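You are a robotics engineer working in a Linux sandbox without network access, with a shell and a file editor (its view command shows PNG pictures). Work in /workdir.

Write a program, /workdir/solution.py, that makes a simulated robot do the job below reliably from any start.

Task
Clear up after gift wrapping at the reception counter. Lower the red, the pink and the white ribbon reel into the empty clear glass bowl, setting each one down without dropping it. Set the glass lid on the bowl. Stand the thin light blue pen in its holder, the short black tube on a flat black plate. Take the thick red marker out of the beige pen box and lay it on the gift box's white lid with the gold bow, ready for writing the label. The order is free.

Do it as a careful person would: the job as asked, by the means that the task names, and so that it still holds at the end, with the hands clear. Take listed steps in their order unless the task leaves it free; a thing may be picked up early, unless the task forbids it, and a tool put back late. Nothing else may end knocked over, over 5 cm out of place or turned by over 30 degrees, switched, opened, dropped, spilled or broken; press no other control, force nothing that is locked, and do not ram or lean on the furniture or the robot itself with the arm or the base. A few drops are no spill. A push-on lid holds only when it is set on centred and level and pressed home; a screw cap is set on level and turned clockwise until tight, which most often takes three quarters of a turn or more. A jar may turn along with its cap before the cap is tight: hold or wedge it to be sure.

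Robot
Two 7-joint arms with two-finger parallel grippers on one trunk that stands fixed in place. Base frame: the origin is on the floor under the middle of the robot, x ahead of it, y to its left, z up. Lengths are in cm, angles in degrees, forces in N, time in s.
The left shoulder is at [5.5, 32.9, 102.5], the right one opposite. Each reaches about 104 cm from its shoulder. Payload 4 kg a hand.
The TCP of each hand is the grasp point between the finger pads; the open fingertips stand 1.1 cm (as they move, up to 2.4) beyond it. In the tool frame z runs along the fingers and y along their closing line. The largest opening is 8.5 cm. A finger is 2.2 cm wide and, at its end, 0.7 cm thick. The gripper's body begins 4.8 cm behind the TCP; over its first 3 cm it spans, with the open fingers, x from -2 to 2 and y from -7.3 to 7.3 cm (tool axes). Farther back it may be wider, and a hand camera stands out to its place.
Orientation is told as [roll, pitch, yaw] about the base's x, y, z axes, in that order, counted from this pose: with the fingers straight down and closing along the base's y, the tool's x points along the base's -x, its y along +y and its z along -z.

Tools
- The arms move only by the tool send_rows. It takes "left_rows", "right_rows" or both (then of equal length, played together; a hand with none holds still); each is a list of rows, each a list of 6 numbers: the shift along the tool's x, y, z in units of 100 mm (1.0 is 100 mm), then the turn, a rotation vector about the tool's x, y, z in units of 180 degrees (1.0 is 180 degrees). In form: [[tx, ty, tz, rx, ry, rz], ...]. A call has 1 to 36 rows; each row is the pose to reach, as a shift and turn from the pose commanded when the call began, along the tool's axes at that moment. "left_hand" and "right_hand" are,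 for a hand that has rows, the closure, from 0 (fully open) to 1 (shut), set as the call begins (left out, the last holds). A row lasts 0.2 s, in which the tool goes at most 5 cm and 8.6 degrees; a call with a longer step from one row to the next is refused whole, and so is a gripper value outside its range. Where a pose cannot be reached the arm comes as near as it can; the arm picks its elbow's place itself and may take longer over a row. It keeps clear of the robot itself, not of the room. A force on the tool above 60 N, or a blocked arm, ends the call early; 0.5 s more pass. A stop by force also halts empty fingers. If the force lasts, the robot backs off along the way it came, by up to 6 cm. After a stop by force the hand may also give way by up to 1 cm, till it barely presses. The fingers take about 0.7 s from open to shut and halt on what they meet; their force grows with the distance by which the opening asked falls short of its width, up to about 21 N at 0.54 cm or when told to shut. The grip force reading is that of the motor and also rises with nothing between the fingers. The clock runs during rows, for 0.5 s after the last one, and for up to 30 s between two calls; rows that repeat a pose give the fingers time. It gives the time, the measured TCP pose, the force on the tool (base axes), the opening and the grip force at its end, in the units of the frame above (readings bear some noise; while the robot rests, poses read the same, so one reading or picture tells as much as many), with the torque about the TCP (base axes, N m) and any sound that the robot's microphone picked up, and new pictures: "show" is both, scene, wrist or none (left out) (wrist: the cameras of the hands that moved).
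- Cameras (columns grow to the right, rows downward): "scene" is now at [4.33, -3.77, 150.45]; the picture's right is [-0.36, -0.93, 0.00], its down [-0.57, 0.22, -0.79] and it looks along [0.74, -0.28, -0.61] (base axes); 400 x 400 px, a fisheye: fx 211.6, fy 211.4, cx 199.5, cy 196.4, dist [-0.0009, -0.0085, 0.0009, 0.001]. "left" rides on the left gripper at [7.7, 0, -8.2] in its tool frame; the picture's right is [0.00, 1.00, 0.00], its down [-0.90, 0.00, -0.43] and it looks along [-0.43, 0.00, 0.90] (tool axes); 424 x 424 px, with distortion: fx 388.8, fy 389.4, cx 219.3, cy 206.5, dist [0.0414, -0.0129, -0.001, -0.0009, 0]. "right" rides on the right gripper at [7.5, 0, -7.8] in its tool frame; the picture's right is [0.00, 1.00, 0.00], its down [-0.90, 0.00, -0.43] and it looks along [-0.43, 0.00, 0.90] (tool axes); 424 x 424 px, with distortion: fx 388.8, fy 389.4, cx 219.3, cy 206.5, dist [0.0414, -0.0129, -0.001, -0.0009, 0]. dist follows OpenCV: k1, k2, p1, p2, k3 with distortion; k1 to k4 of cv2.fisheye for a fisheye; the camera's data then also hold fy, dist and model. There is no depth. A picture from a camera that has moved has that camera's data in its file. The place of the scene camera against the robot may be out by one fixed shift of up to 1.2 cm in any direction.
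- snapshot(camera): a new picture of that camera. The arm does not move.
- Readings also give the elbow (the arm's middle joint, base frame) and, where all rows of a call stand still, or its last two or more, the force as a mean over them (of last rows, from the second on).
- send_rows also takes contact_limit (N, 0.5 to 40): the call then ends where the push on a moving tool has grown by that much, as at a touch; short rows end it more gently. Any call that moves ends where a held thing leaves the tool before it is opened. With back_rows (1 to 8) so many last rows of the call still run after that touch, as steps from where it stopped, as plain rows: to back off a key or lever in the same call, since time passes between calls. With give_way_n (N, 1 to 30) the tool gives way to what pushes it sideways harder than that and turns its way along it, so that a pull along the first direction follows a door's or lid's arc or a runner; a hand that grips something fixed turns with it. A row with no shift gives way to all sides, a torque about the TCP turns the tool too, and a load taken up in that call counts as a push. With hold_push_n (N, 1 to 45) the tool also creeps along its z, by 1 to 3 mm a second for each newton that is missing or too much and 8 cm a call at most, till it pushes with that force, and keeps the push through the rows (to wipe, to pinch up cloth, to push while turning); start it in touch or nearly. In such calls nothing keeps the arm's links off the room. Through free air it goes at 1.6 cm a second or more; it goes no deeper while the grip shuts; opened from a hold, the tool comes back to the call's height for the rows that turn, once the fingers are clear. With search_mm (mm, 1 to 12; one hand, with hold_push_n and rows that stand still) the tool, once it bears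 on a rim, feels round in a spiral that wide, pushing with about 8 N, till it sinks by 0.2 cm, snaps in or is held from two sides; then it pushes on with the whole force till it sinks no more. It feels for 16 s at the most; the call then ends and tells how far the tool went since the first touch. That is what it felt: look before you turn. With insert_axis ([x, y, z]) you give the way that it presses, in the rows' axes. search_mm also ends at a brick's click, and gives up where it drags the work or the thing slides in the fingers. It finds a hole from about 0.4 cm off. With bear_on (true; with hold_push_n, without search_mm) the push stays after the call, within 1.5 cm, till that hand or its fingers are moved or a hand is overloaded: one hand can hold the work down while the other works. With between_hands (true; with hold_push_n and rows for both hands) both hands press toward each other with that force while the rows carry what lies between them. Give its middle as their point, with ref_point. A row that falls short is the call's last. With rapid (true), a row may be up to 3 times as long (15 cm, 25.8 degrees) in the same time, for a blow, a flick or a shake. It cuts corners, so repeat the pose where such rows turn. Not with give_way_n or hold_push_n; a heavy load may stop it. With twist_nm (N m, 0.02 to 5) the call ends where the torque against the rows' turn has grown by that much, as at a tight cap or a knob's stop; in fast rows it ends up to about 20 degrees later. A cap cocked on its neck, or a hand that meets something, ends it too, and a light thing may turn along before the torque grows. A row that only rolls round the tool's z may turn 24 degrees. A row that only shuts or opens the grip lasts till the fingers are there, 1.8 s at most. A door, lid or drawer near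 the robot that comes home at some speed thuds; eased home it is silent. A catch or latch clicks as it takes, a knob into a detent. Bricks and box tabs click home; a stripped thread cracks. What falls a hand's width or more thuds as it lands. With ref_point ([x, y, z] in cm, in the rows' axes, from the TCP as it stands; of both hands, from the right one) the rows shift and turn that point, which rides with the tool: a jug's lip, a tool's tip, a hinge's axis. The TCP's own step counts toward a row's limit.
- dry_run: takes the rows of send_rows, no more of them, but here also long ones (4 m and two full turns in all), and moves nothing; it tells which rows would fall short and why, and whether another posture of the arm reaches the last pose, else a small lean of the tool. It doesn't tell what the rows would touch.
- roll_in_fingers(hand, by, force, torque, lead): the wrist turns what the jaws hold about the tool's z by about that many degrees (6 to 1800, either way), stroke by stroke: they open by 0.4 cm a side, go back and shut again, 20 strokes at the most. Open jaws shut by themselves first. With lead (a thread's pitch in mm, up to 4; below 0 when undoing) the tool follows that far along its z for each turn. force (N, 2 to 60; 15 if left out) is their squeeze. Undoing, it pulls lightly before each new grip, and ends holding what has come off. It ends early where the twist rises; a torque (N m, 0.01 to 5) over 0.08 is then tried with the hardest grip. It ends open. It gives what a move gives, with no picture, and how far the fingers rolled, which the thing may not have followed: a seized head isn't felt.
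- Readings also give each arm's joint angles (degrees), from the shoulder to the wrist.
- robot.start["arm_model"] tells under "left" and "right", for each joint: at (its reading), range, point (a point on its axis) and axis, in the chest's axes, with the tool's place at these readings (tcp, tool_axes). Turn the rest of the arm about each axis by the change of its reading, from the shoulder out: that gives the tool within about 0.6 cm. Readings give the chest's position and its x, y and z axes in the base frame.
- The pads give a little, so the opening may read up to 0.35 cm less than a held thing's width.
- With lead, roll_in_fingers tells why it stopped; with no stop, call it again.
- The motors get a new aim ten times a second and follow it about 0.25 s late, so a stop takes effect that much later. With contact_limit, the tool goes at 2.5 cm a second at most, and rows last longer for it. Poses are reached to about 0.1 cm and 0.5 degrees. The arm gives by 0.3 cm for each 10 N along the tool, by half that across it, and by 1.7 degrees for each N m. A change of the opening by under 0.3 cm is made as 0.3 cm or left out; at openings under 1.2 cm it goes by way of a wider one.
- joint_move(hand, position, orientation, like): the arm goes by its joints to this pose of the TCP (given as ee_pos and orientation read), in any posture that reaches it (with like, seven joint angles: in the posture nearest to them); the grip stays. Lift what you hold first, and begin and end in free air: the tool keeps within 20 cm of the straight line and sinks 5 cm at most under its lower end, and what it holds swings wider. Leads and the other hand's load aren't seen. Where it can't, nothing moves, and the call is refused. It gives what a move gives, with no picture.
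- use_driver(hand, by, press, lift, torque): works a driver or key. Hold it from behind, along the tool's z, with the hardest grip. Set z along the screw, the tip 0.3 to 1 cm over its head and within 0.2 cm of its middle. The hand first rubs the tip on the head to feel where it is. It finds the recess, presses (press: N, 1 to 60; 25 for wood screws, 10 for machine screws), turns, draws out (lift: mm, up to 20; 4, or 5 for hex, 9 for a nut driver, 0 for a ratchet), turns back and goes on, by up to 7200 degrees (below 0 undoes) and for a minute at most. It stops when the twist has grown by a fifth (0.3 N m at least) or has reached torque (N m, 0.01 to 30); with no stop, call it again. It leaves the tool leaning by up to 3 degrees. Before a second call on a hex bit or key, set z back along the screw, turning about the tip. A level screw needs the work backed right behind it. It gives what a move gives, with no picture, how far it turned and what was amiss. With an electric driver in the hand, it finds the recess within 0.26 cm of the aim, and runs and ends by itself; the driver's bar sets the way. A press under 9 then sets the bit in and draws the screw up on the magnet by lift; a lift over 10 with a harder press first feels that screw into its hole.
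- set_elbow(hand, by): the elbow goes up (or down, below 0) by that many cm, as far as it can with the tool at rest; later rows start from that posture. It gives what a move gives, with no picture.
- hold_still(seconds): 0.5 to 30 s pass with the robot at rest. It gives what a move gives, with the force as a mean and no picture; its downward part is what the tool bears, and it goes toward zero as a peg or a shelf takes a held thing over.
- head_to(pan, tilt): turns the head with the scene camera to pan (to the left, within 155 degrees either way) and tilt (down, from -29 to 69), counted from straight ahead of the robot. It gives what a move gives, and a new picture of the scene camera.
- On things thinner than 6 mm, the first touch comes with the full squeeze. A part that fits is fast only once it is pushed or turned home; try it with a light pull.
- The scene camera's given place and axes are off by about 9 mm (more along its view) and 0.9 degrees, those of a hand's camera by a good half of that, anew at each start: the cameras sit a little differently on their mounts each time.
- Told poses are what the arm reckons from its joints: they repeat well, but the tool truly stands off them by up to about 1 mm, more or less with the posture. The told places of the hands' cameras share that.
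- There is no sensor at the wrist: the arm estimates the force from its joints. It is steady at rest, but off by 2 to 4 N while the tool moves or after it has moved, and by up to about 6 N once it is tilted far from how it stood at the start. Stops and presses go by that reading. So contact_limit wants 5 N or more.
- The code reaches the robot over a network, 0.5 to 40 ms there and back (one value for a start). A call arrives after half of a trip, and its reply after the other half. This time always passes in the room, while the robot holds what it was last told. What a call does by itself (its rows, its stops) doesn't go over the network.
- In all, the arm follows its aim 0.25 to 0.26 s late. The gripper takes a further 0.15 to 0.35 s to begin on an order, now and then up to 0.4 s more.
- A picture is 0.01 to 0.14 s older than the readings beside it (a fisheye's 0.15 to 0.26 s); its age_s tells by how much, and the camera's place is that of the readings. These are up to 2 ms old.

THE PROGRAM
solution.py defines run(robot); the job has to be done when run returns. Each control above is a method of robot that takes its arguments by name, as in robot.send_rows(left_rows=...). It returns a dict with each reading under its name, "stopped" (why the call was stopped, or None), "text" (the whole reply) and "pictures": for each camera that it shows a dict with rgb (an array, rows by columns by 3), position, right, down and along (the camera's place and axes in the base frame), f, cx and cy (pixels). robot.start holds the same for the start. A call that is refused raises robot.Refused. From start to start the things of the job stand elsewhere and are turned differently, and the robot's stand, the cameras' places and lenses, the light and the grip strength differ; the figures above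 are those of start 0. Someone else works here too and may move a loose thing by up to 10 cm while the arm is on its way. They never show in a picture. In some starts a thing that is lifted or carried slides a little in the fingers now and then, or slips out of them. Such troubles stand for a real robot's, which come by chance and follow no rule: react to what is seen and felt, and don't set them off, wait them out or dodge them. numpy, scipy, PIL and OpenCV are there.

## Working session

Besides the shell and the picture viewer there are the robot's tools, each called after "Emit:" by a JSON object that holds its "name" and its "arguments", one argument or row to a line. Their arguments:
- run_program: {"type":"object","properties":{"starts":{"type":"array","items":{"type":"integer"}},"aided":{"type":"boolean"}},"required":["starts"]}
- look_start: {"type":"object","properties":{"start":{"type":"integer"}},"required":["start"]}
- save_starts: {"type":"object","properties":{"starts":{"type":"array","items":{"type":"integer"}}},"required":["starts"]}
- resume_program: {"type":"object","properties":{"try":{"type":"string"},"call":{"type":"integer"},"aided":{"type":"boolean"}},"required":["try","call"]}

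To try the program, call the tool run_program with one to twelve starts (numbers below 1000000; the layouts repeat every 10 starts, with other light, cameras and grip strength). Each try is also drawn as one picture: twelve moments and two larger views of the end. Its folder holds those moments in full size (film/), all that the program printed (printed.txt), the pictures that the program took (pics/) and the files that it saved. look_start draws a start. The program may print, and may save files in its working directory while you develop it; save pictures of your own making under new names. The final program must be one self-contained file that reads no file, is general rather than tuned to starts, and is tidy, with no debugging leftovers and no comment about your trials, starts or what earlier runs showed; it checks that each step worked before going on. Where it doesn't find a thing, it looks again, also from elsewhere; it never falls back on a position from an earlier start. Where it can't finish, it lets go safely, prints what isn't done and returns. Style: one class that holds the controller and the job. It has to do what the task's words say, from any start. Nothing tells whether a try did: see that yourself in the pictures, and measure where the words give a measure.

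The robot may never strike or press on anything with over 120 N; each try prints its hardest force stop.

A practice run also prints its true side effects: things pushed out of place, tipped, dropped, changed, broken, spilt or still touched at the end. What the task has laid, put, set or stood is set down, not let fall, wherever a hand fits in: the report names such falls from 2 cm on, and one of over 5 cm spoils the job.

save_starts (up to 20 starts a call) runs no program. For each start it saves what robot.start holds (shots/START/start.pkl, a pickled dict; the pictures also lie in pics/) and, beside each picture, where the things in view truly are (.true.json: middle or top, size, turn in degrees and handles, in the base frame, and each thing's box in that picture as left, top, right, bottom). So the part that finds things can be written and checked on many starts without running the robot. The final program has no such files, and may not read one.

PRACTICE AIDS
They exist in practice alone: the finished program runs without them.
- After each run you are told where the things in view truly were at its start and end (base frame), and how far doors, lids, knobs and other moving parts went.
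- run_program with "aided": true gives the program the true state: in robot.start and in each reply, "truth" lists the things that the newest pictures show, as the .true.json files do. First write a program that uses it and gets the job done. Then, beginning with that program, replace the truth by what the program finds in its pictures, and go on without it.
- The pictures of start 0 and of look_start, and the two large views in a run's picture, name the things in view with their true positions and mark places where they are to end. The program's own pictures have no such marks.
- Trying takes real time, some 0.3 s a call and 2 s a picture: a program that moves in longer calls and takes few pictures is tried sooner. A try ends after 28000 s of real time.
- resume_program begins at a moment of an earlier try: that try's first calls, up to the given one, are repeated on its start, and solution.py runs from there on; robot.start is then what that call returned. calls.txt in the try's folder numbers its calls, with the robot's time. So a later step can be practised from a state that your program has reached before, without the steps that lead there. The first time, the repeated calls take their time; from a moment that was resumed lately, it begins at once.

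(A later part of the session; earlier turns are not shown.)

```bash
cd /workdir; ls -la . parts dev; cat parts/a_head.py
```

```text
.:
total 48
drwxr-xr-x  8 agent agent 4096 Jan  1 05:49 .
drwxr-xr-x 22 root  root  4096 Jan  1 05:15 ..
drwxr-xr-x  2 agent agent 4096 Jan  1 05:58 dev
drwxr-xr-x  2 agent agent 4096 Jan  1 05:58 parts
drwxr-xr-x  2 agent agent 4096 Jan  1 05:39 pics
drwxr-xr-x 17 agent agent 4096 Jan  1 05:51 runs
drwxr-xr-x 22 agent agent 4096 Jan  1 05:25 shots
-rw-r--r--  1 agent agent 4887 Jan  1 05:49 solution.py
drwxr-xr-x  3 agent agent 4096 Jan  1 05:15 start0
-rw-r--r--  1 agent agent  672 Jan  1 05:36 tab.py

dev:
total 5792
drwxr-xr-x 2 agent agent    4096 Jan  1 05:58 .
drwxr-xr-x 8 agent agent    4096 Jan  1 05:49 ..
-rw-r--r-- 1 agent agent 5847046 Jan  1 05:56 avg.pkl
-rw-r--r-- 1 agent agent    2940 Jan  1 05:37 base.py
-rw-r--r-- 1 agent agent    1329 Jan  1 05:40 cam.py
-rw-r--r-- 1 agent agent     938 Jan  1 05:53 data.py
-rw-r--r-- 1 agent agent     867 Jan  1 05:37 ex1.py
-rw-r--r-- 1 agent agent    1483 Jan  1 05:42 ex2.py
-rw-r--r-- 1 agent agent    1947 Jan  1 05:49 ex3.py
-rw-r--r-- 1 agent agent    1279 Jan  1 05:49 kin.py
-rw-r--r-- 1 agent agent    2108 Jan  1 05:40 m1.py
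-rw-r--r-- 1 agent agent     653 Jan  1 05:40 m2.py
-rw-r--r-- 1 agent agent     901 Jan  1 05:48 m3.py
-rw-r--r-- 1 agent agent     615 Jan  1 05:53 m4.py
-rw-r--r-- 1 agent agent    1868 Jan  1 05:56 m5.py
-rw-r--r-- 1 agent agent    1036 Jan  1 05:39 mont.py
-rw-r--r-- 1 agent agent    2125 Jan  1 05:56 mounts.pkl
-rw-r--r-- 1 agent agent     680 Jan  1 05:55 off.py
-rw-r--r-- 1 agent agent     747 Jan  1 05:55 t1.py
-rw-r--r-- 1 agent agent    1548 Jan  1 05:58 t2.py
-rw-r--r-- 1 agent agent    2162 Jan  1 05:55 truecal.py

parts:
total 48
drwxr-xr-x 2 agent agent  4096 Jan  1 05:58 .
drwxr-xr-x 8 agent agent  4096 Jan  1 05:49 ..
-rw-r--r-- 1 agent agent  9211 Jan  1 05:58 a_head.py
-rw-r--r-- 1 agent agent 14497 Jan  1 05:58 c_vision.py
-rw-r--r-- 1 agent agent 11445 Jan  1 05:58 d_find.py
"""Clear up after gift wrapping: reels into the glass bowl, lid on, pen into its holder,
marker onto the gift box.

Lengths are in cm and angles in degrees. A pose is a pair (position, rotation matrix) in the
base frame. The hand cameras are calibrated on the things they see, the things are kept as
simple solids, and every grasp and path is checked against these solids and the arms' reach.
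"""
from itertools import product
from types import SimpleNamespace as Item

import cv2
import numpy as np
from scipy.optimize import least_squares
from scipy.spatial.transform import Rotation

UP = np.array([0.0, 0.0, 1.0])
HANDS = ("right", "left")
REELS = ("red reel", "pink reel", "white reel")
FINGERS_DOWN = np.diag([-1.0, 1.0, -1.0])
CAMERA_AHEAD = np.diag([1.0, -1.0, -1.0])
FULL_OPENING = 8.5
USUAL_COUNTER_HEIGHT = 100.0


def unit(v):
    return v / np.linalg.norm(v, axis=-1, keepdims=True)


def turn(axis, degrees):
    return Rotation.from_rotvec(np.asarray(axis, float) * degrees, degrees=True).as_matrix()


def heading(azimuth):
    return np.array([np.cos(np.radians(azimuth)), np.sin(np.radians(azimuth)), 0.0])


def azimuth_of(v):
    return np.degrees(np.arctan2(v[1], v[0]))


def angle_between(a, b):
    return np.degrees(np.arctan2(np.linalg.norm(np.cross(a, b)), np.dot(a, b)))


def turn_between(a, b):
    return np.degrees(Rotation.from_matrix(a.T @ b).magnitude())


def wrapped(degrees):
    return (degrees + 180.0) % 360.0 - 180.0


def shortest_turn(a, b):
    """The smallest rotation that takes direction a to direction b."""
    axis = np.cross(a, b)
    return turn(unit(axis), angle_between(a, b)) if np.linalg.norm(axis) > 1e-9 else np.eye(3)


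def tool_axes(azimuth, tilt, spin=0.0):
    """Fingers tilted from straight down toward azimuth; at spin 0 the camera is on top."""
    return turn(UP, azimuth) @ turn([0, 1, 0], -tilt) @ CAMERA_AHEAD @ turn(UP, spin)


def lying_axes(azimuth):
    """Axes of a round thing that lies with its own z toward azimuth."""
    return turn(UP, azimuth) @ turn([0, 1, 0], 90)


def compose(a, b):
    return a[0] + a[1] @ b[0], a[1] @ b[1]


def inverse(pose):
    return -pose[1].T @ pose[0], pose[1].T


def shifted(pose, by):
    return pose[0] + by, pose[1]


def circle(radius, z, n=36):
    a = np.linspace(0, 2 * np.pi, n, endpoint=False)
    return np.c_[radius * np.cos(a), radius * np.sin(a), np.full(n, float(z))]


def rectangle(length, width, z, rounding=0.0):
    ring = circle(1.0, 0, 16) @ turn(UP, 11.25).T
    return np.sign(ring) * [length / 2 - rounding, width / 2 - rounding, 0] + rounding * ring + z * UP


# Sizes. A thing's own z is its axis; the pen's points away from its tip.
REEL_RADIUS, REEL_HEIGHT = 1.8, 2.6
PEN_RADIUS, PEN_LENGTH, PEN_BARREL = 0.5, 17.5, 10.8
MARKER_RADIUS, MARKER_LENGTH = 0.9, 16.5
BOWL_RADIUS, BOWL_HEIGHT, BOWL_FLOOR = 8.7, 7.5, 0.8
LID_RADIUS, LID_CONE, KNOB_HEIGHT, KNOB_RADIUS = 8.7, 7.0, 8.2, 1.7
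BOWL_RIM, LID_RIM, LID_EDGE, LID_APEX = 8.55, 8.65, 0.5, 7.3
FLUTES, FLUTE_DEPTH, FLUTE_BLUR = 16, 0.17, 0.15
HOLDER_PLATE = (7.0, 5.0, 0.7)
RING_RADIUS, HOLDER_HEIGHT, HOLDER_DEPTH = 1.0, 4.8, 3.6
GIFT_SIZE, BOW_RADIUS, BOW_HEIGHT = (17.8, 12.8, 5.3), 5.4, 2.7
PEN_BOX_SIZE = (15.0, 10.0, 13.5)
FOLDER_SIZE = (24.0, 31.0, 11.0)
TIMER_RADIUS = 4.3

# For each opaque thing: its colour, the height of its origin above the counter when at rest,
# and points whose convex hull is its outline in a picture.
REEL_POINTS = np.r_[circle(REEL_RADIUS, REEL_HEIGHT / 2), circle(REEL_RADIUS, -REEL_HEIGHT / 2)]
MARKER_POINTS = np.r_[circle(MARKER_RADIUS, MARKER_LENGTH / 2), circle(MARKER_RADIUS, -MARKER_LENGTH / 2)]
LOOKS = {
    "red reel": Item(colour="red", rest=REEL_HEIGHT / 2, points=REEL_POINTS),
    "pink reel": Item(colour="pink", rest=REEL_HEIGHT / 2, points=REEL_POINTS),
    "white reel": Item(colour="white", rest=REEL_HEIGHT / 2, points=REEL_POINTS),
    "pen": Item(colour="cyan", rest=PEN_RADIUS, points=np.r_[
        circle(PEN_RADIUS, PEN_LENGTH / 2), circle(PEN_RADIUS, PEN_LENGTH / 2 - PEN_BARREL)]),
    "marker": Item(colour="red", rest=MARKER_LENGTH / 2 + 0.3, points=MARKER_POINTS),
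    "blue marker": Item(colour="blue", rest=MARKER_LENGTH / 2 + 0.75, points=MARKER_POINTS),
    "timer": Item(colour="red", rest=4.1, points=np.vstack([
        circle(TIMER_RADIUS * np.cos(a), TIMER_RADIUS * np.sin(a), 48) for a in np.linspace(-1.2, 1.5, 28)])),
    "holder": Item(colour="bright", rest=HOLDER_HEIGHT, points=circle(RING_RADIUS, -0.1, 20)),
    "gift box": Item(colour="white", rest=GIFT_SIZE[2], points=np.r_[
        rectangle(*GIFT_SIZE[:2], 0, 0.2), rectangle(*GIFT_SIZE[:2], -1.9, 0.2)]),
    "pen box": Item(colour="bright", rest=PEN_BOX_SIZE[2], points=np.r_[
        rectangle(*PEN_BOX_SIZE[:2], 0, 1.0), rectangle(*PEN_BOX_SIZE[:2], -PEN_BOX_SIZE[2], 1.0)]),
}
# The mix of red, green and blue in which each colour stands out from its ground.
CONTRAST = {"red": (1.0, -0.8, -0.2), "pink": (0.7, -0.7, 0.6), "white": (0.1, 0.3, 0.6),
            "cyan": (-0.6, 0.6, 0.6), "blue": (-0.5, -0.5, 1.0), "bright": (0.3, 0.4, 0.3)}


def colour_masks(rgb):
    r, g, b = np.moveaxis(cv2.GaussianBlur(rgb, (0, 0), 0.8), 2, 0)
    low, high = np.minimum(np.minimum(r, g), b), np.maximum(np.maximum(r, g), b)
    return {"red": (r > 75) & (r > 2.0 * g) & (r > 1.8 * b),
            "pink": (r > 90) & (r - g > 0.11 * r + 6) & (b - g > 0.25 * (r - g) - 4) & (g > 0.42 * r) & (r > 0.9 * b),
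            "white": (low > 115) & (high - low < 0.19 * high),
            "cyan": (g > 80) & (g - r > 0.2 * g) & (b - r > 0.2 * b) & (g > 0.72 * b) & (b > 0.85 * g),
            "blue": (b > 45) & (b > 1.6 * g) & (b > 2.0 * r),
            "beige": (g > 55) & (r > 0.92 * g) & (r < 1.25 * g) & (b > 0.55 * g) & (b < 0.97 * g),
            "plain": (high < 110) & (cv2.blur(np.abs(cv2.Laplacian(cv2.GaussianBlur(g, (0, 0), 3), -1)), (9, 9)) < 0.09),
            "shiny": high > 60 + cv2.medianBlur(np.uint8(high), 31) * 0.9,
            "bright": high > 70}


# Edges of the open finger pads in tool axes: both ends, and the way toward the darker side.
PAD_EDGES = (((1.1, 4.42, -2.0), (1.1, 4.42, 0.4), (0, -1, 0)),
             ((-1.0, 4.25, -1.6), (-1.0, 4.25, 0.5), (1, 0, 0)),
             ((-0.6, 4.25, 1.05), (0.7, 4.25, 1.05), (0, 0, -1)),
             ((1.1, 4.52, -2.65), (1.1, 4.82, -2.65), (0, 0, -1)))


def sample(image, pixels):
    """Bilinear values of an image at an array of pixel positions."""
    pixels = np.asarray(pixels, np.float32)
    grid = pixels.reshape(-1, pixels.shape[-2], 2) if pixels.ndim > 2 else pixels[None]
    values = cv2.remap(image, grid, None, cv2.INTER_LINEAR)
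    return values.reshape(pixels.shape[:-1] + image.shape[2:])


def lens(camera_points, optics):
    """Pixels of points given in a camera's axes; optics is fx, fy, cx, cy, k1, k2, p1, p2."""
    fx, fy, cx, cy, k1, k2, p1, p2 = np.moveaxis(optics, -1, 0)
    depth = np.maximum(camera_points[..., 2], 0.5)
    x, y = np.clip(camera_points[..., 0] / depth, -1.2, 1.2), np.clip(camera_points[..., 1] / depth, -1.2, 1.2)
    r2 = x * x + y * y
    k = 1 + k1 * r2 + k2 * r2 * r2
    return np.stack([fx * (x * k + 2 * p1 * x * y + p2 * (r2 + 2 * x * x)) + cx,
                     fy * (y * k + p1 * (r2 + 2 * y * y) + 2 * p2 * x * y) + cy], -1)


def box_distance(points, half):
    """Signed distance to a box (or rectangle) with these half sides about the origin."""
    excess = np.abs(points) - half
    return np.linalg.norm(np.maximum(excess, 0), axis=-1) + np.minimum(excess.max(axis=-1), 0)


def square_grid(half, cell):
    """Offsets (x, y) of the cells of a map; x grows with the row and y with the column."""
    axes = [cell * np.arange(-n, n + 1) for n in np.ceil(np.broadcast_to(half, 2) / cell)]
    return np.stack(np.meshgrid(*axes, indexing="ij"), axis=-1)


def edge_field(image):
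    """Size of an image's slope, and its direction as a doubled angle, which has no sign."""
    slope = np.gradient(image, axis=0) + 1j * np.gradient(image, axis=1)
    size = np.abs(slope)
    return size, (slope / np.maximum(size, 1e-9)) ** 2


def outline_template(distance, blur):
    """Weights that pick the edges along the zero line of a signed distance out of an edge map."""
    weight = np.exp(-0.5 * (distance / blur) ** 2)
    return weight / weight.sum() * edge_field(distance)[1]


def correlate(field, template):
    score = cv2.filter2D(np.float32(field.real), -1, np.float32(template.real), borderType=cv2.BORDER_CONSTANT)
    return score + correlate(field.imag, template.imag) if np.iscomplexobj(template) else score


def peak(score, places):
    """Place and value of a map's highest point, between the cells."""
    i, j = np.add(np.unravel_index(np.argmax(score[1:-1, 1:-1]), np.subtract(score.shape, 2)), 1)
    before, after = score[[i - 1, i], [j, j - 1]], score[[i + 1, i], [j, j + 1]]
    part = np.clip(0.5 * (before - after) / np.minimum(before + after - 2 * score[i, j], -1e-9), -1, 1)
    return places[i, j] + part * (places[1, 1] - places[0, 0]), score[i, j]


def fingertip(opening):
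    """How far the fingertips stand beyond the TCP; they advance as they close."""
    return np.sqrt(5.65 ** 2 - (opening / 2 - 0.5) ** 2) - 3.15
```

```bash
cd /workdir; cat parts/c_vision.py
```

```text
    # ---------------------------------------------------------------- pictures

    def make_view(self, hand, picture, pose, opening):
        """A hand camera's picture with its geometry and colour masks."""
        axes = np.array([picture["right"], picture["down"], picture["along"]], float).T
        rgb = np.asarray(picture["rgb"], np.float32)
        optics = np.r_[picture["f"], picture["fy"], picture["cx"], picture["cy"], picture["dist"][:4]]
        view = Item(hand=hand, rgb=rgb, optics=optics, tool=pose, opening=opening, masks=colour_masks(rgb),
                    told=(np.array(picture["position"], float), Rotation.from_matrix(axes).as_matrix()))
        self.aim_view(view)
        return view

    def aim_view(self, view):
        """Apply the camera's calibration, and mark the pixels that the fingers leave free."""
        mount = self.mount[view.hand]
        view.eye, view.axes = compose(view.told, (mount[:3], turn(mount[3:], 1)))
        free = np.full(view.rgb.shape[:2], 255, np.uint8)
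        tip, half = fingertip(view.opening), view.opening / 2
        for side in (-1, 1):
            for y, z in (((0, 0.9), (0, -3.8)), ((0, 1.6), (-1.2, -3.8)), ((0, 3.2), (-3.6, -5.5))):
                corners = np.array([[x, side * (half + b), tip + c] for x, b, c in product((-1.2, 1.2), y, z)])
                pixels = self.project(view, view.tool[0] + corners @ view.tool[1].T)
                cv2.fillConvexPoly(free, cv2.convexHull(pixels.astype(np.int32)), 0)
        width = 7 if self.calibrated else 41
        free = cv2.erode(free, cv2.getStructuringElement(cv2.MORPH_ELLIPSE, (width, width)))
        free[:2], free[-2:], free[:, :2], free[:, -2:] = 0, 0, 0, 0
        view.free = (free > 0).astype(np.float32)

    @staticmethod
    def project(view, points):
        return lens((points - view.eye) @ view.axes, view.optics)

    @staticmethod
    def rays(view, pixels):
        fx, fy, cx, cy = view.optics[:4]
        matrix = np.array([[fx, 0, cx], [0, fy, cy], [0, 0, 1]])
        flat = cv2.undistortPoints(np.array(pixels, float).reshape(-1, 1, 2), matrix, view.optics[4:])[:, 0]
        return unit(np.c_[flat, np.ones(len(flat))] @ view.axes.T).reshape(np.shape(pixels)[:-1] + (3,))

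    def at_height(self, view, pixels, z):
        rays = self.rays(view, pixels)
        return view.eye + rays * ((z - view.eye[2]) / np.minimum(rays[..., 2:], -0.05))

    def blobs(self, view, colour, height):
        """Patches of a colour, measured in cm as if they lay at this height above the counter."""
        mask = cv2.morphologyEx(view.masks[colour].astype(np.uint8), cv2.MORPH_OPEN, np.ones((3, 3), np.uint8))
        inner = cv2.erode(view.free, np.ones((3, 3), np.uint8))
        found = []
        for contour in cv2.findContours(mask, cv2.RETR_EXTERNAL, cv2.CHAIN_APPROX_NONE)[0]:
            area = cv2.contourArea(contour)
            if area < 60:
                continue
            hull = cv2.convexHull(contour)
            moments = cv2.moments(hull)
            pixel = np.array([moments["m10"], moments["m01"]]) / moments["m00"]
            point = self.at_height(view, pixel, self.counter + height)
            scale = (point - view.eye) @ view.axes[:, 2] / view.optics[0]
            _, sides, slant = cv2.minAreaRect(hull)
            along = heading(slant + 90 * (sides[1] > sides[0]))[:2]
            found.append(Item(view=view, pixel=pixel, point=point, contour=contour[:, 0].astype(float), along=along,
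                              length=(max(sides) + 1) * scale, width=(min(sides) + 1) * scale,
                              solidity=area / moments["m00"], cut=inner[contour[:, 0, 1], contour[:, 0, 0]].min() == 0))
        return found

    @staticmethod
    def agreeing(sightings, within):
        """The largest group of sightings, one to a view, that point at the same place."""
        best, best_rank = [], (0, 0)
        for seed in sightings:
            group = {}
            for other in sorted(sightings, key=lambda s: -np.linalg.norm(s.point - seed.point)):
                if np.linalg.norm(other.point - seed.point) < within:
                    group[id(other.view)] = other
            rank = (len(group), -np.std([s.point for s in group.values()], axis=0).sum())
            if rank > best_rank:
                best, best_rank = list(group.values()), rank
        return best

    def reel_sightings(self, views, name, height=REEL_HEIGHT / 2):
        return [b for view in views for b in self.blobs(view, LOOKS[name].colour, height)
                if not b.cut and 2.3 < b.width < 4.6 and 3.1 < b.length < 5.3 and b.solidity > 0.85]

    def timer_sightings(self, views):
        return [b for view in views for b in self.blobs(view, "red", LOOKS["timer"].rest)
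                if not b.cut and 7.6 < b.width and b.length < 10.5 and b.solidity > 0.85]

    def barrel_sightings(self, views):
        return [b for view in views for b in self.blobs(view, "cyan", PEN_RADIUS)
                if not b.cut and 0.6 < b.width < 1.7 and 6.0 < b.length < PEN_BARREL + 2.5]

    # ---------------------------------------------------------------- outlines

    def outline(self, view, name, pose):
        """Points of a thing's outline (in its own axes), their pixels and outward normals."""
        points = LOOKS[name].points
        pixels = self.project(view, pose[0] + points @ pose[1].T)
        hull = cv2.convexHull(pixels.astype(np.float32), returnPoints=False)[:, 0]
        own, normals = [np.zeros((0, 3))], [np.zeros((0, 2))]
        for a, b in zip(hull, np.roll(hull, -1)):
            side = pixels[b] - pixels[a]
            length = np.linalg.norm(side)
            if length < 0.5 or (name in REELS and points[a, 2] != points[b, 2]):
                continue
            count = int(np.clip(length / 5, 1, 30))
            own.append(points[a] + np.outer((np.arange(count) + 0.5) / count, points[b] - points[a]))
            normals.append(np.tile([side[1] / length, -side[0] / length], (count, 1)))
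        own = np.vstack(own)
        return own, self.project(view, pose[0] + own @ pose[1].T), np.vstack(normals)

    def edges(self, view, name, pose, reach):
        """Where the picture shows a thing's outline, up to reach pixels from where pose puts it."""
        own, pixels, normals = self.outline(view, name, pose)
        steps = np.arange(-reach - 1.5, reach + 1.6, 0.5)
        lines = pixels[:, None] + normals[:, None] * steps[:, None]
        seen = sample(view.free, lines[:, len(steps) // 2 - 4:len(steps) // 2 + 5]).min(1) > 0.99 if len(own) else []
        if np.sum(seen) < 3:
            return None
        own, pixels, normals, lines = own[seen], pixels[seen], normals[seen], lines[seen]
        colour = LOOKS[name].colour
        profile = sample(view.rgb, lines) @ np.float32(CONTRAST[colour])
        inside = sample(view.masks[colour].astype(np.float32), lines - 2 * normals[:, None])
        fall = np.zeros_like(profile)
        fall[:, 2:-2] = profile[:, :-4] + profile[:, 1:-3] - profile[:, 3:-1] - profile[:, 4:]
        rows = np.arange(len(own))
        best = np.argmax((fall * (inside > 0.5) * sample(view.free, lines))[:, 3:-3], axis=1) + 3
        before, peak, after = fall[rows, best - 1], fall[rows, best], fall[rows, best + 1]
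        good = (peak > 30) & (peak >= before) & (peak >= after) & (inside[rows, best] > 0.5)
        offset = steps[best] + 0.25 * (before - after) / np.minimum(before + after - 2 * peak, -1e-6)
        return Item(view=view, name=name, own=own[good], normals=normals[good], offsets=offset[good],
                    pixels=(pixels + normals * offset[:, None])[good], tried=len(own))

    def adjust(self, marks, poses, slack, calibrate=False):
        """Poses that fit the marks best. slack[name] is how far a thing may shift and turn
        (base axes); with calibrate the cameras' mounts and the counter's height are fitted too."""
        names = list(poses)
        scale = np.concatenate([slack[n] for n in names] + [np.r_[[0.5] * 3, [0.8] * 3] * calibrate] * 2 + [[2.0 * calibrate]])
        free = np.flatnonzero(scale)
        counts = [len(m.own) for m in marks]
        thing = np.repeat([names.index(m.name) for m in marks], counts)
        hand = np.repeat([HANDS.index(m.view.hand) for m in marks], counts)
        eye, axes, optics = (np.repeat(values, counts, axis=0) for values in zip(
            *[(*m.view.told, m.view.optics) for m in marks]))
        weight = np.repeat([min(1.0, np.sqrt(12 / max(n, 1))) for n in counts], counts)
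        arms = np.vstack([m.own @ poses[m.name][1].T for m in marks])
        pixels, normals = np.vstack([m.pixels for m in marks]), np.vstack([m.normals for m in marks])
        standing = np.array([[name not in HANDS] for name in names]) * UP
        origins, mounts = np.array([poses[n][0] for n in names]), np.array([self.mount[h] for h in HANDS])

        def unpack(x):
            change = np.zeros(len(scale))
            change[free] = x * scale[free]
            moves, rise = change[:-1].reshape(-1, 6), change[-1]
            turns = Rotation.from_rotvec(moves[:-2, 3:], degrees=True).as_matrix()
            return origins + moves[:-2, :3] + rise * standing, turns, mounts + moves[-2:], rise

        def misses(x):
            places, turns, mount, _ = unpack(x)
            world = places[thing] + np.einsum("nij,nj->ni", turns[thing], arms)
            seen = np.einsum("ni,nij->nj", world - eye, axes) - mount[hand, :3]
            seen = np.einsum("ni,nij->nj", seen, Rotation.from_rotvec(mount[:, 3:], degrees=True).as_matrix()[hand])
            return np.sum((lens(seen, optics) - pixels) * normals, axis=1)

        x, trust = np.zeros(len(free)), np.ones(len(arms))
        for spread in (4.0, 1.5, 0.8):
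            x = least_squares(lambda x: np.r_[misses(x) * weight * trust, 0.3 * x], x, method="lm", max_nfev=8 * len(x) + 8).x
            trust = 1 / np.sqrt(1 + (misses(x) / spread) ** 2)
        places, turns, mount, rise = unpack(x)
        if calibrate:
            self.mount, self.counter = dict(zip(HANDS, mount)), self.counter + rise
            for view in {id(m.view): m.view for m in marks}.values():
                self.aim_view(view)
        return {n: (places[i], turns[i] @ poses[n][1]) for i, n in enumerate(names)}

    def fit(self, views, name, pose, slack, reaches=(8, 4, 2)):
        """Fit a thing's outline in the views. Gives its pose and the share of the outline found."""
        for reach in reaches:
            marks = [m for m in (self.edges(view, name, pose, reach) for view in views) if m]
            if sum(len(m.own) for m in marks) < 8:
                return pose, 0.0
            pose = self.adjust(marks, {name: pose}, {name: slack})[name]
        marks = [m for m in (self.edges(view, name, pose, 2) for view in views) if m]
        return pose, sum(np.sum(np.abs(m.offsets) < 1.5) for m in marks) / max(1, sum(m.tried for m in marks))

    def calibrate_roughly(self, views):
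        """Fit the cameras' mounts to the middles of the round, brightly coloured things."""
        groups = {name: self.agreeing(self.reel_sightings(views, name), 3.0) for name in REELS}
        groups["timer"] = self.agreeing(self.timer_sightings(views), 3.0)
        groups["pen"] = self.agreeing(self.barrel_sightings(views), 3.0)
        groups = {name: group for name, group in groups.items() if len(group) > 1}
        marks = [Item(view=s.view, name=name, own=np.zeros((2, 3)), pixels=np.tile(s.pixel, (2, 1)), normals=np.eye(2))
                 for name, group in groups.items() for s in group]
        if len(marks) < 8:
            return False
        poses = {name: (np.mean([s.point for s in group], axis=0), np.eye(3)) for name, group in groups.items()}
        self.calibrated = True
        self.adjust(marks, poses, dict.fromkeys(poses, [5, 5, 0.05, 0, 0, 0]), calibrate=True)
        for view in views:
            self.aim_view(view)
        return True

    def pad_edges(self, views, reach):
        """Edges of the open finger pads, found in the mean of one hand's views."""
        view = views[0]
        image = np.log(np.mean([v.rgb for v in views], axis=(0, 3)) + 20)
        steps = np.arange(-reach, reach + 0.1, 0.5)
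        marks = []
        for side, (start, end, dark) in product(((1, 1, 1), (1, -1, 1)), PAD_EDGES):
            own = np.linspace(start, end, 6) * side
            pixels, darker = (self.project(view, view.tool[0] + p @ view.tool[1].T)
                              for p in (own, own + 0.1 * np.multiply(dark, side)))
            normal = unit(pixels[-1] - pixels[0])[::-1] * [1, -1]
            normal *= np.sign(normal @ (darker[0] - pixels[0]))
            lines = pixels[:, None] + normal * steps[:, None]
            within = np.all((lines > 1) & (lines < np.subtract(image.shape[::-1], 2)), axis=(1, 2))
            if within.sum() < 3:
                continue
            fall = -np.gradient(np.convolve(sample(image, lines[within]).mean(0), [0.25, 0.5, 0.25], "valid"))
            k = np.argmax(fall[1:-1]) + 1
            if fall[k] > 0.02:
                part = 0.25 * (fall[k - 1] - fall[k + 1]) / min(fall[k - 1] + fall[k + 1] - 2 * fall[k], -1e-9)
                offset = steps[k + 1] + np.clip(part, -0.5, 0.5)
                marks.append(Item(view=view, name=view.hand, own=own[within], pixels=pixels[within] + offset * normal,
                                  normals=np.tile(normal, (within.sum(), 1)), offsets=np.full(within.sum(), offset)))
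        return marks

    def calibrate(self, views):
        """Fit mounts, counter and things together to the things' outlines and the finger pads."""
        poses = {name: pose for name, pose in self.things.items() if name in LOOKS}
        slack = {name: [1, 1, 0.3 if name == "timer" else 0.03, 0, 0, 3 * (name in ("pen", "gift box", "pen box"))]
                 for name in poses}
        by_hand = {hand: [v for v in views if v.hand == hand] for hand in HANDS}
        for hand in HANDS:
            poses[hand], slack[hand] = by_hand[hand][0].tool, [0] * 6
        for reach, pad_reach in ((4, 14), (3, 5), (2, 4)):
            marks = [m for m in (self.edges(v, n, poses[n], reach) for v in views for n in poses if n in LOOKS) if m]
            marks += [m for hand in HANDS for m in self.pad_edges(by_hand[hand], pad_reach)]
            poses = self.adjust(marks, poses, slack, calibrate=True)
        self.things.update({name: pose for name, pose in poses.items() if name in LOOKS})
```

```bash
cd /workdir; cat parts/d_find.py
```

```text
    # ---------------------------------------------------------------- finding things

    def plan_view(self, views, height, near, cell, colour=None):
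        """The views laid over each other on a level plane at this height above the counter.
        near is (middle, half sides). Gives the cells' places, edges and share of a colour."""
        places = np.asarray(near[0])[:2] + square_grid(near[1], cell)
        points = np.dstack([places, np.full(places.shape[:2], self.counter + height)])
        seen, edges, share = 0.5, 0j, 0.0
        for view in views:
            pixels = self.project(view, points)
            free = cv2.erode(sample(view.free, pixels), np.ones((3, 3), np.uint8))
            pixel_size = np.linalg.norm(view.eye - points.mean(axis=(0, 1))) / view.optics[0]
            grey = cv2.GaussianBlur(view.rgb.mean(axis=2), (0, 0), max(0.7, 0.5 * cell / pixel_size))
            size, direction = edge_field(sample(np.log(grey + 15), pixels))
            seen, edges = seen + free, edges + free * direction * np.tanh(size / cell / 0.45)
            if colour:
                share = share + free * sample(view.masks[colour].astype(np.float32), pixels)
        return Item(places=places, edges=edges / seen + 0 * places[..., 0], share=share / seen, seen=seen - 0.5)

    def standing(self, place, height=0.0, yaw=0.0):
        return np.array([place[0], place[1], self.counter + height]), turn(UP, yaw)

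    @staticmethod
    def widened(near, by):
        return near[0], np.add(near[1], by)

    @staticmethod
    def peak_within(score, places, near):
        return peak(np.where(np.all(np.abs(places - np.asarray(near[0])[:2]) <= near[1], axis=-1), score, -1), places)

    def find_rectangle(self, views, size, near, cell, colour, weight, yaws):
        """Middle, yaw and score of a level rectangle; weight tells how its colour counts."""
        radius = np.hypot(*size[:2]) / 2 + 1
        plan = self.plan_view(views, size[2], self.widened(near, radius), cell, colour)
        grid = square_grid(radius, cell)
        best = (None, 0.0, -1.0)
        for yaw in yaws:
            distance = box_distance(grid @ turn(UP, yaw)[:2, :2], np.array(size[:2]) / 2)
            score = correlate(plan.edges, outline_template(distance, cell))
            if colour:
                score += weight * correlate(plan.share, (distance < -0.5) / np.sum(distance < -0.5))
            place, value = self.peak_within(score, plan.places, near)
            if value > best[2]:
                best = (place, yaw, value)
        return best

    def find_box(self, views, name, near):
        size, colour, weight, least = {"gift box": (GIFT_SIZE, "white", 0.5, 0.5),
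                                       "pen box": (PEN_BOX_SIZE, "beige", 0.5, 0.4),
                                       "folder": (FOLDER_SIZE, "plain", 0.4, 0.3)}[name]
        place, yaw, _ = self.find_rectangle(views, size, near, 0.5, colour, weight, np.arange(-90, 90, 4.0))
        place, yaw, score = self.find_rectangle(views, size, (place, 1.5), 0.2, colour, weight, yaw + np.arange(-4, 4.1, 0.5))
        self.quality[name] = score
        pose = self.standing(place, size[2], yaw)
        if score < least:
            return None
        return self.fit(views, name, pose, [1, 1, 0, 0, 0, 3], (4, 2))[0] if name in LOOKS else pose

    def lobed_rim(self, views, height, place, radius, cell=0.08):
        """Middle and score of the fluted rim of the bowl or the lid, close to place."""
        plan = self.plan_view(views, height, (place, radius + 2), cell)
        grid = square_grid(radius + 1, cell)
        distance, angle = np.linalg.norm(grid, axis=-1), np.arctan2(grid[..., 1], grid[..., 0])
        return max((self.peak_within(correlate(plan.edges, outline_template(
            distance - radius - FLUTE_DEPTH * np.cos(FLUTES * angle + phase), FLUTE_BLUR)), plan.places, (place, 0.9))
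            for phase in np.linspace(0, 2 * np.pi, 6, endpoint=False)), key=lambda found: found[1])

    def find_bowl(self, views, near):
        cell = 0.25
        plan = self.plan_view(views, BOWL_HEIGHT, self.widened(near, BOWL_RADIUS + 1), cell)
        distance = np.linalg.norm(square_grid(BOWL_RADIUS + 1, cell), axis=-1)
        score = correlate(plan.edges, outline_template(distance - BOWL_RIM, 0.3))
        place, score = self.lobed_rim(views, BOWL_HEIGHT, self.peak_within(score, plan.places, near)[0], BOWL_RIM)
        self.quality["bowl"] = score
        return self.standing(place) if score > 0.12 else None

    def lid_scores(self, views, near, height, cell=0.25):
        """Maps of how well the lid's rim, and the meeting point of its ribs, fit each place."""
        rim, apex = (self.plan_view(views, height + h, self.widened(near, LID_RADIUS + 1), cell) for h in (LID_EDGE, LID_APEX))
        distance = np.linalg.norm(square_grid(LID_RADIUS + 1, cell), axis=-1)
        ribs = ((distance > 2.0) & (distance < 7.0)) / np.maximum(distance, 1)
        return (rim.places, correlate(rim.edges, outline_template(distance - LID_RIM, 0.3)),
                correlate(apex.edges, -ribs / ribs.sum() * edge_field(distance)[1]))

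    def find_lid(self, views, near, height=0.0):
        """The lid, standing level at this height above the counter."""
        places, rim, ribs = self.lid_scores(views, near, height)
        place, rough = self.peak_within(np.minimum(rim, ribs) + 0.3 * (rim + ribs), places, near)
        place, score = self.lobed_rim(views, height + LID_EDGE, place, LID_RIM)
        self.quality["lid"] = (rough, score)
        return self.standing(place, height) if rough > 0.12 else None

    def find_holder(self, views, near):
        """The holder, by the bright ring on its tube and then the edges of its plate."""
        cell = 0.15
        plan = self.plan_view(views, HOLDER_HEIGHT, self.widened(near, 2), cell, "shiny")
        distance = np.linalg.norm(square_grid(2, cell), axis=-1)
        ring, outside = np.abs(distance - 0.8) < 0.18, np.abs(distance - 1.55) < 0.25
        score = (correlate(plan.edges, outline_template(distance - RING_RADIUS, 0.12))
                 + correlate(plan.share, ring / ring.sum() - outside / outside.sum()))
        place, value = self.peak_within(score, plan.places, near)
        pose, share = self.fit(views, "holder", self.standing(place, HOLDER_HEIGHT), [1, 1, 0, 0, 0, 0], (3, 2))
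        self.quality["holder"] = (value, share)
        if value < 0.5 or share < 0.4:
            return None
        yaw = self.find_rectangle(views, HOLDER_PLATE, (pose[0], 0.2), 0.12, None, 0, np.arange(-90, 90, 6.0))[1]
        return pose[0], turn(UP, yaw)

    def find_reel(self, views, name, near, floor=0.0):
        """A reel that stands, or lies on its side, on a floor this high above the counter."""
        sightings = [s for s in self.reel_sightings(views, name, floor + REEL_HEIGHT / 2)
                     if np.all(np.abs(s.point[:2] - np.asarray(near[0])[:2]) <= near[1])]
        best, best_score = None, 0.5
        for _ in range(4):
            group = self.agreeing(sightings, 1.2)
            if not group:
                break
            sightings = [s for s in sightings if not any(s is member for member in group)]
            place, seen = np.mean([s.point for s in group], axis=0), [s.view for s in group]
            pose, share = self.fit(seen, name, self.standing(place, floor + REEL_HEIGHT / 2), [1, 1, 0, 0, 0, 0], (4, 2))
            for azimuth in range(0, 180, 30) if share < 0.6 else ():
                start = self.standing(place, floor + REEL_RADIUS)[0], lying_axes(azimuth)
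                lying, lying_share = self.fit(seen, name, start, [1, 1, 0, 0, 0, 15], (4, 2))
                if lying_share - 0.1 > share:
                    pose, share = lying, lying_share - 0.1
            score = share * self.colour_share(views, name, pose[0]) + 0.1 * min(len(group), 3) - 0.1
            if score > best_score:
                best, best_score = pose, score
        self.quality[name] = best_score
        return best

    def colour_share(self, views, name, point):
        """The share of the views with a free sight of this point that show a thing's colour there."""
        looks = [(v, self.project(v, point[None])) for v in views if self.in_sight(v.eye, point, name)]
        hits = [sample(v.masks[LOOKS[name].colour].astype(np.float32), p)[0] for v, p in looks if sample(v.free, p)[0] > 0.9]
        return np.mean(hits) if hits else 0.0

    def find_timer(self, views):
        group = self.agreeing(self.timer_sightings(views), 1.5)
        if not group:
            return None
        return self.fit(views, "timer", (np.mean([s.point for s in group], axis=0), np.eye(3)), [1, 1, 0.3, 0, 0, 0])[0]

    def blob_axis(self, blob, z):
        """Middle and direction of a long blob that lies level at height z."""
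        reach = blob.contour - blob.pixel
        ends = blob.pixel + np.outer([(reach @ blob.along).min(), (reach @ blob.along).max()], blob.along)
        first, last = self.at_height(blob.view, ends, z)
        return (first + last) / 2, unit(last - first)

    def find_pen(self, views):
        """The pen lying on the counter; its dark tip tells which way it points."""
        group = self.agreeing([s for s in self.barrel_sightings(views) if s.length > PEN_BARREL - 2.5], 1.5)
        if not group:
            return None
        middle, axis = self.blob_axis(max(group, key=lambda s: s.length), self.counter + PEN_RADIUS)
        fits = []
        for back in (axis, -axis):
            start = middle - back * (PEN_LENGTH - PEN_BARREL) / 2, lying_axes(azimuth_of(back))
            pose, share = self.fit(views, "pen", start, [1, 1, 0, 0, 0, 3], (5, 2))
            fits.append((self.tip_contrast(views, pose), share, pose))
        self.quality["pen"] = [f[:2] for f in fits]
        _, share, pose = max(fits, key=lambda f: f[0])
        return pose if share > 0.4 else None

    def tip_contrast(self, views, pose):
        """How strongly lengthwise edges show where this pose of the pen puts its dark tip."""
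        along = np.linspace(0.6, PEN_LENGTH - PEN_BARREL - 0.8, 16) - PEN_LENGTH / 2
        values = []
        for view in views:
            across = unit(np.cross(pose[1][:, 2], pose[0] - view.eye))
            pixels = self.project(view, pose[0] + along[:, None, None] * pose[1][:, 2] + np.arange(-0.7, 0.71, 0.1)[:, None] * across)
            if sample(view.free, pixels).min() > 0.9:
                profile = np.median(np.log(sample(view.rgb, pixels).mean(axis=2) + 15), axis=0)
                values.append(np.abs(np.diff(profile, 2)).sum())
        return np.median(values) if values else 0.0

    def find_upright_marker(self, views, name):
        """A marker that sticks out of the pen box."""
        if "pen box" not in self.things:
            return None
        near = (self.things["pen box"][0], max(PEN_BOX_SIZE[:2]) / 2 + 2)
        disc = np.linalg.norm(square_grid(1, 0.1), axis=-1) < MARKER_RADIUS
        plan = self.plan_view(views, LOOKS[name].rest + MARKER_LENGTH / 2 - 0.8, near, 0.1, LOOKS[name].colour)
        place, value = peak(correlate(plan.share, disc / disc.sum()), plan.places)
        pose, share = self.fit(views, name, self.standing(place, LOOKS[name].rest), [1, 1, 0.1, 0.5, 0.5, 0])
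        self.quality[name] = (value, share)
        return pose if value > 0.45 else None

    def in_sight(self, eye, point, name):
        return True
```

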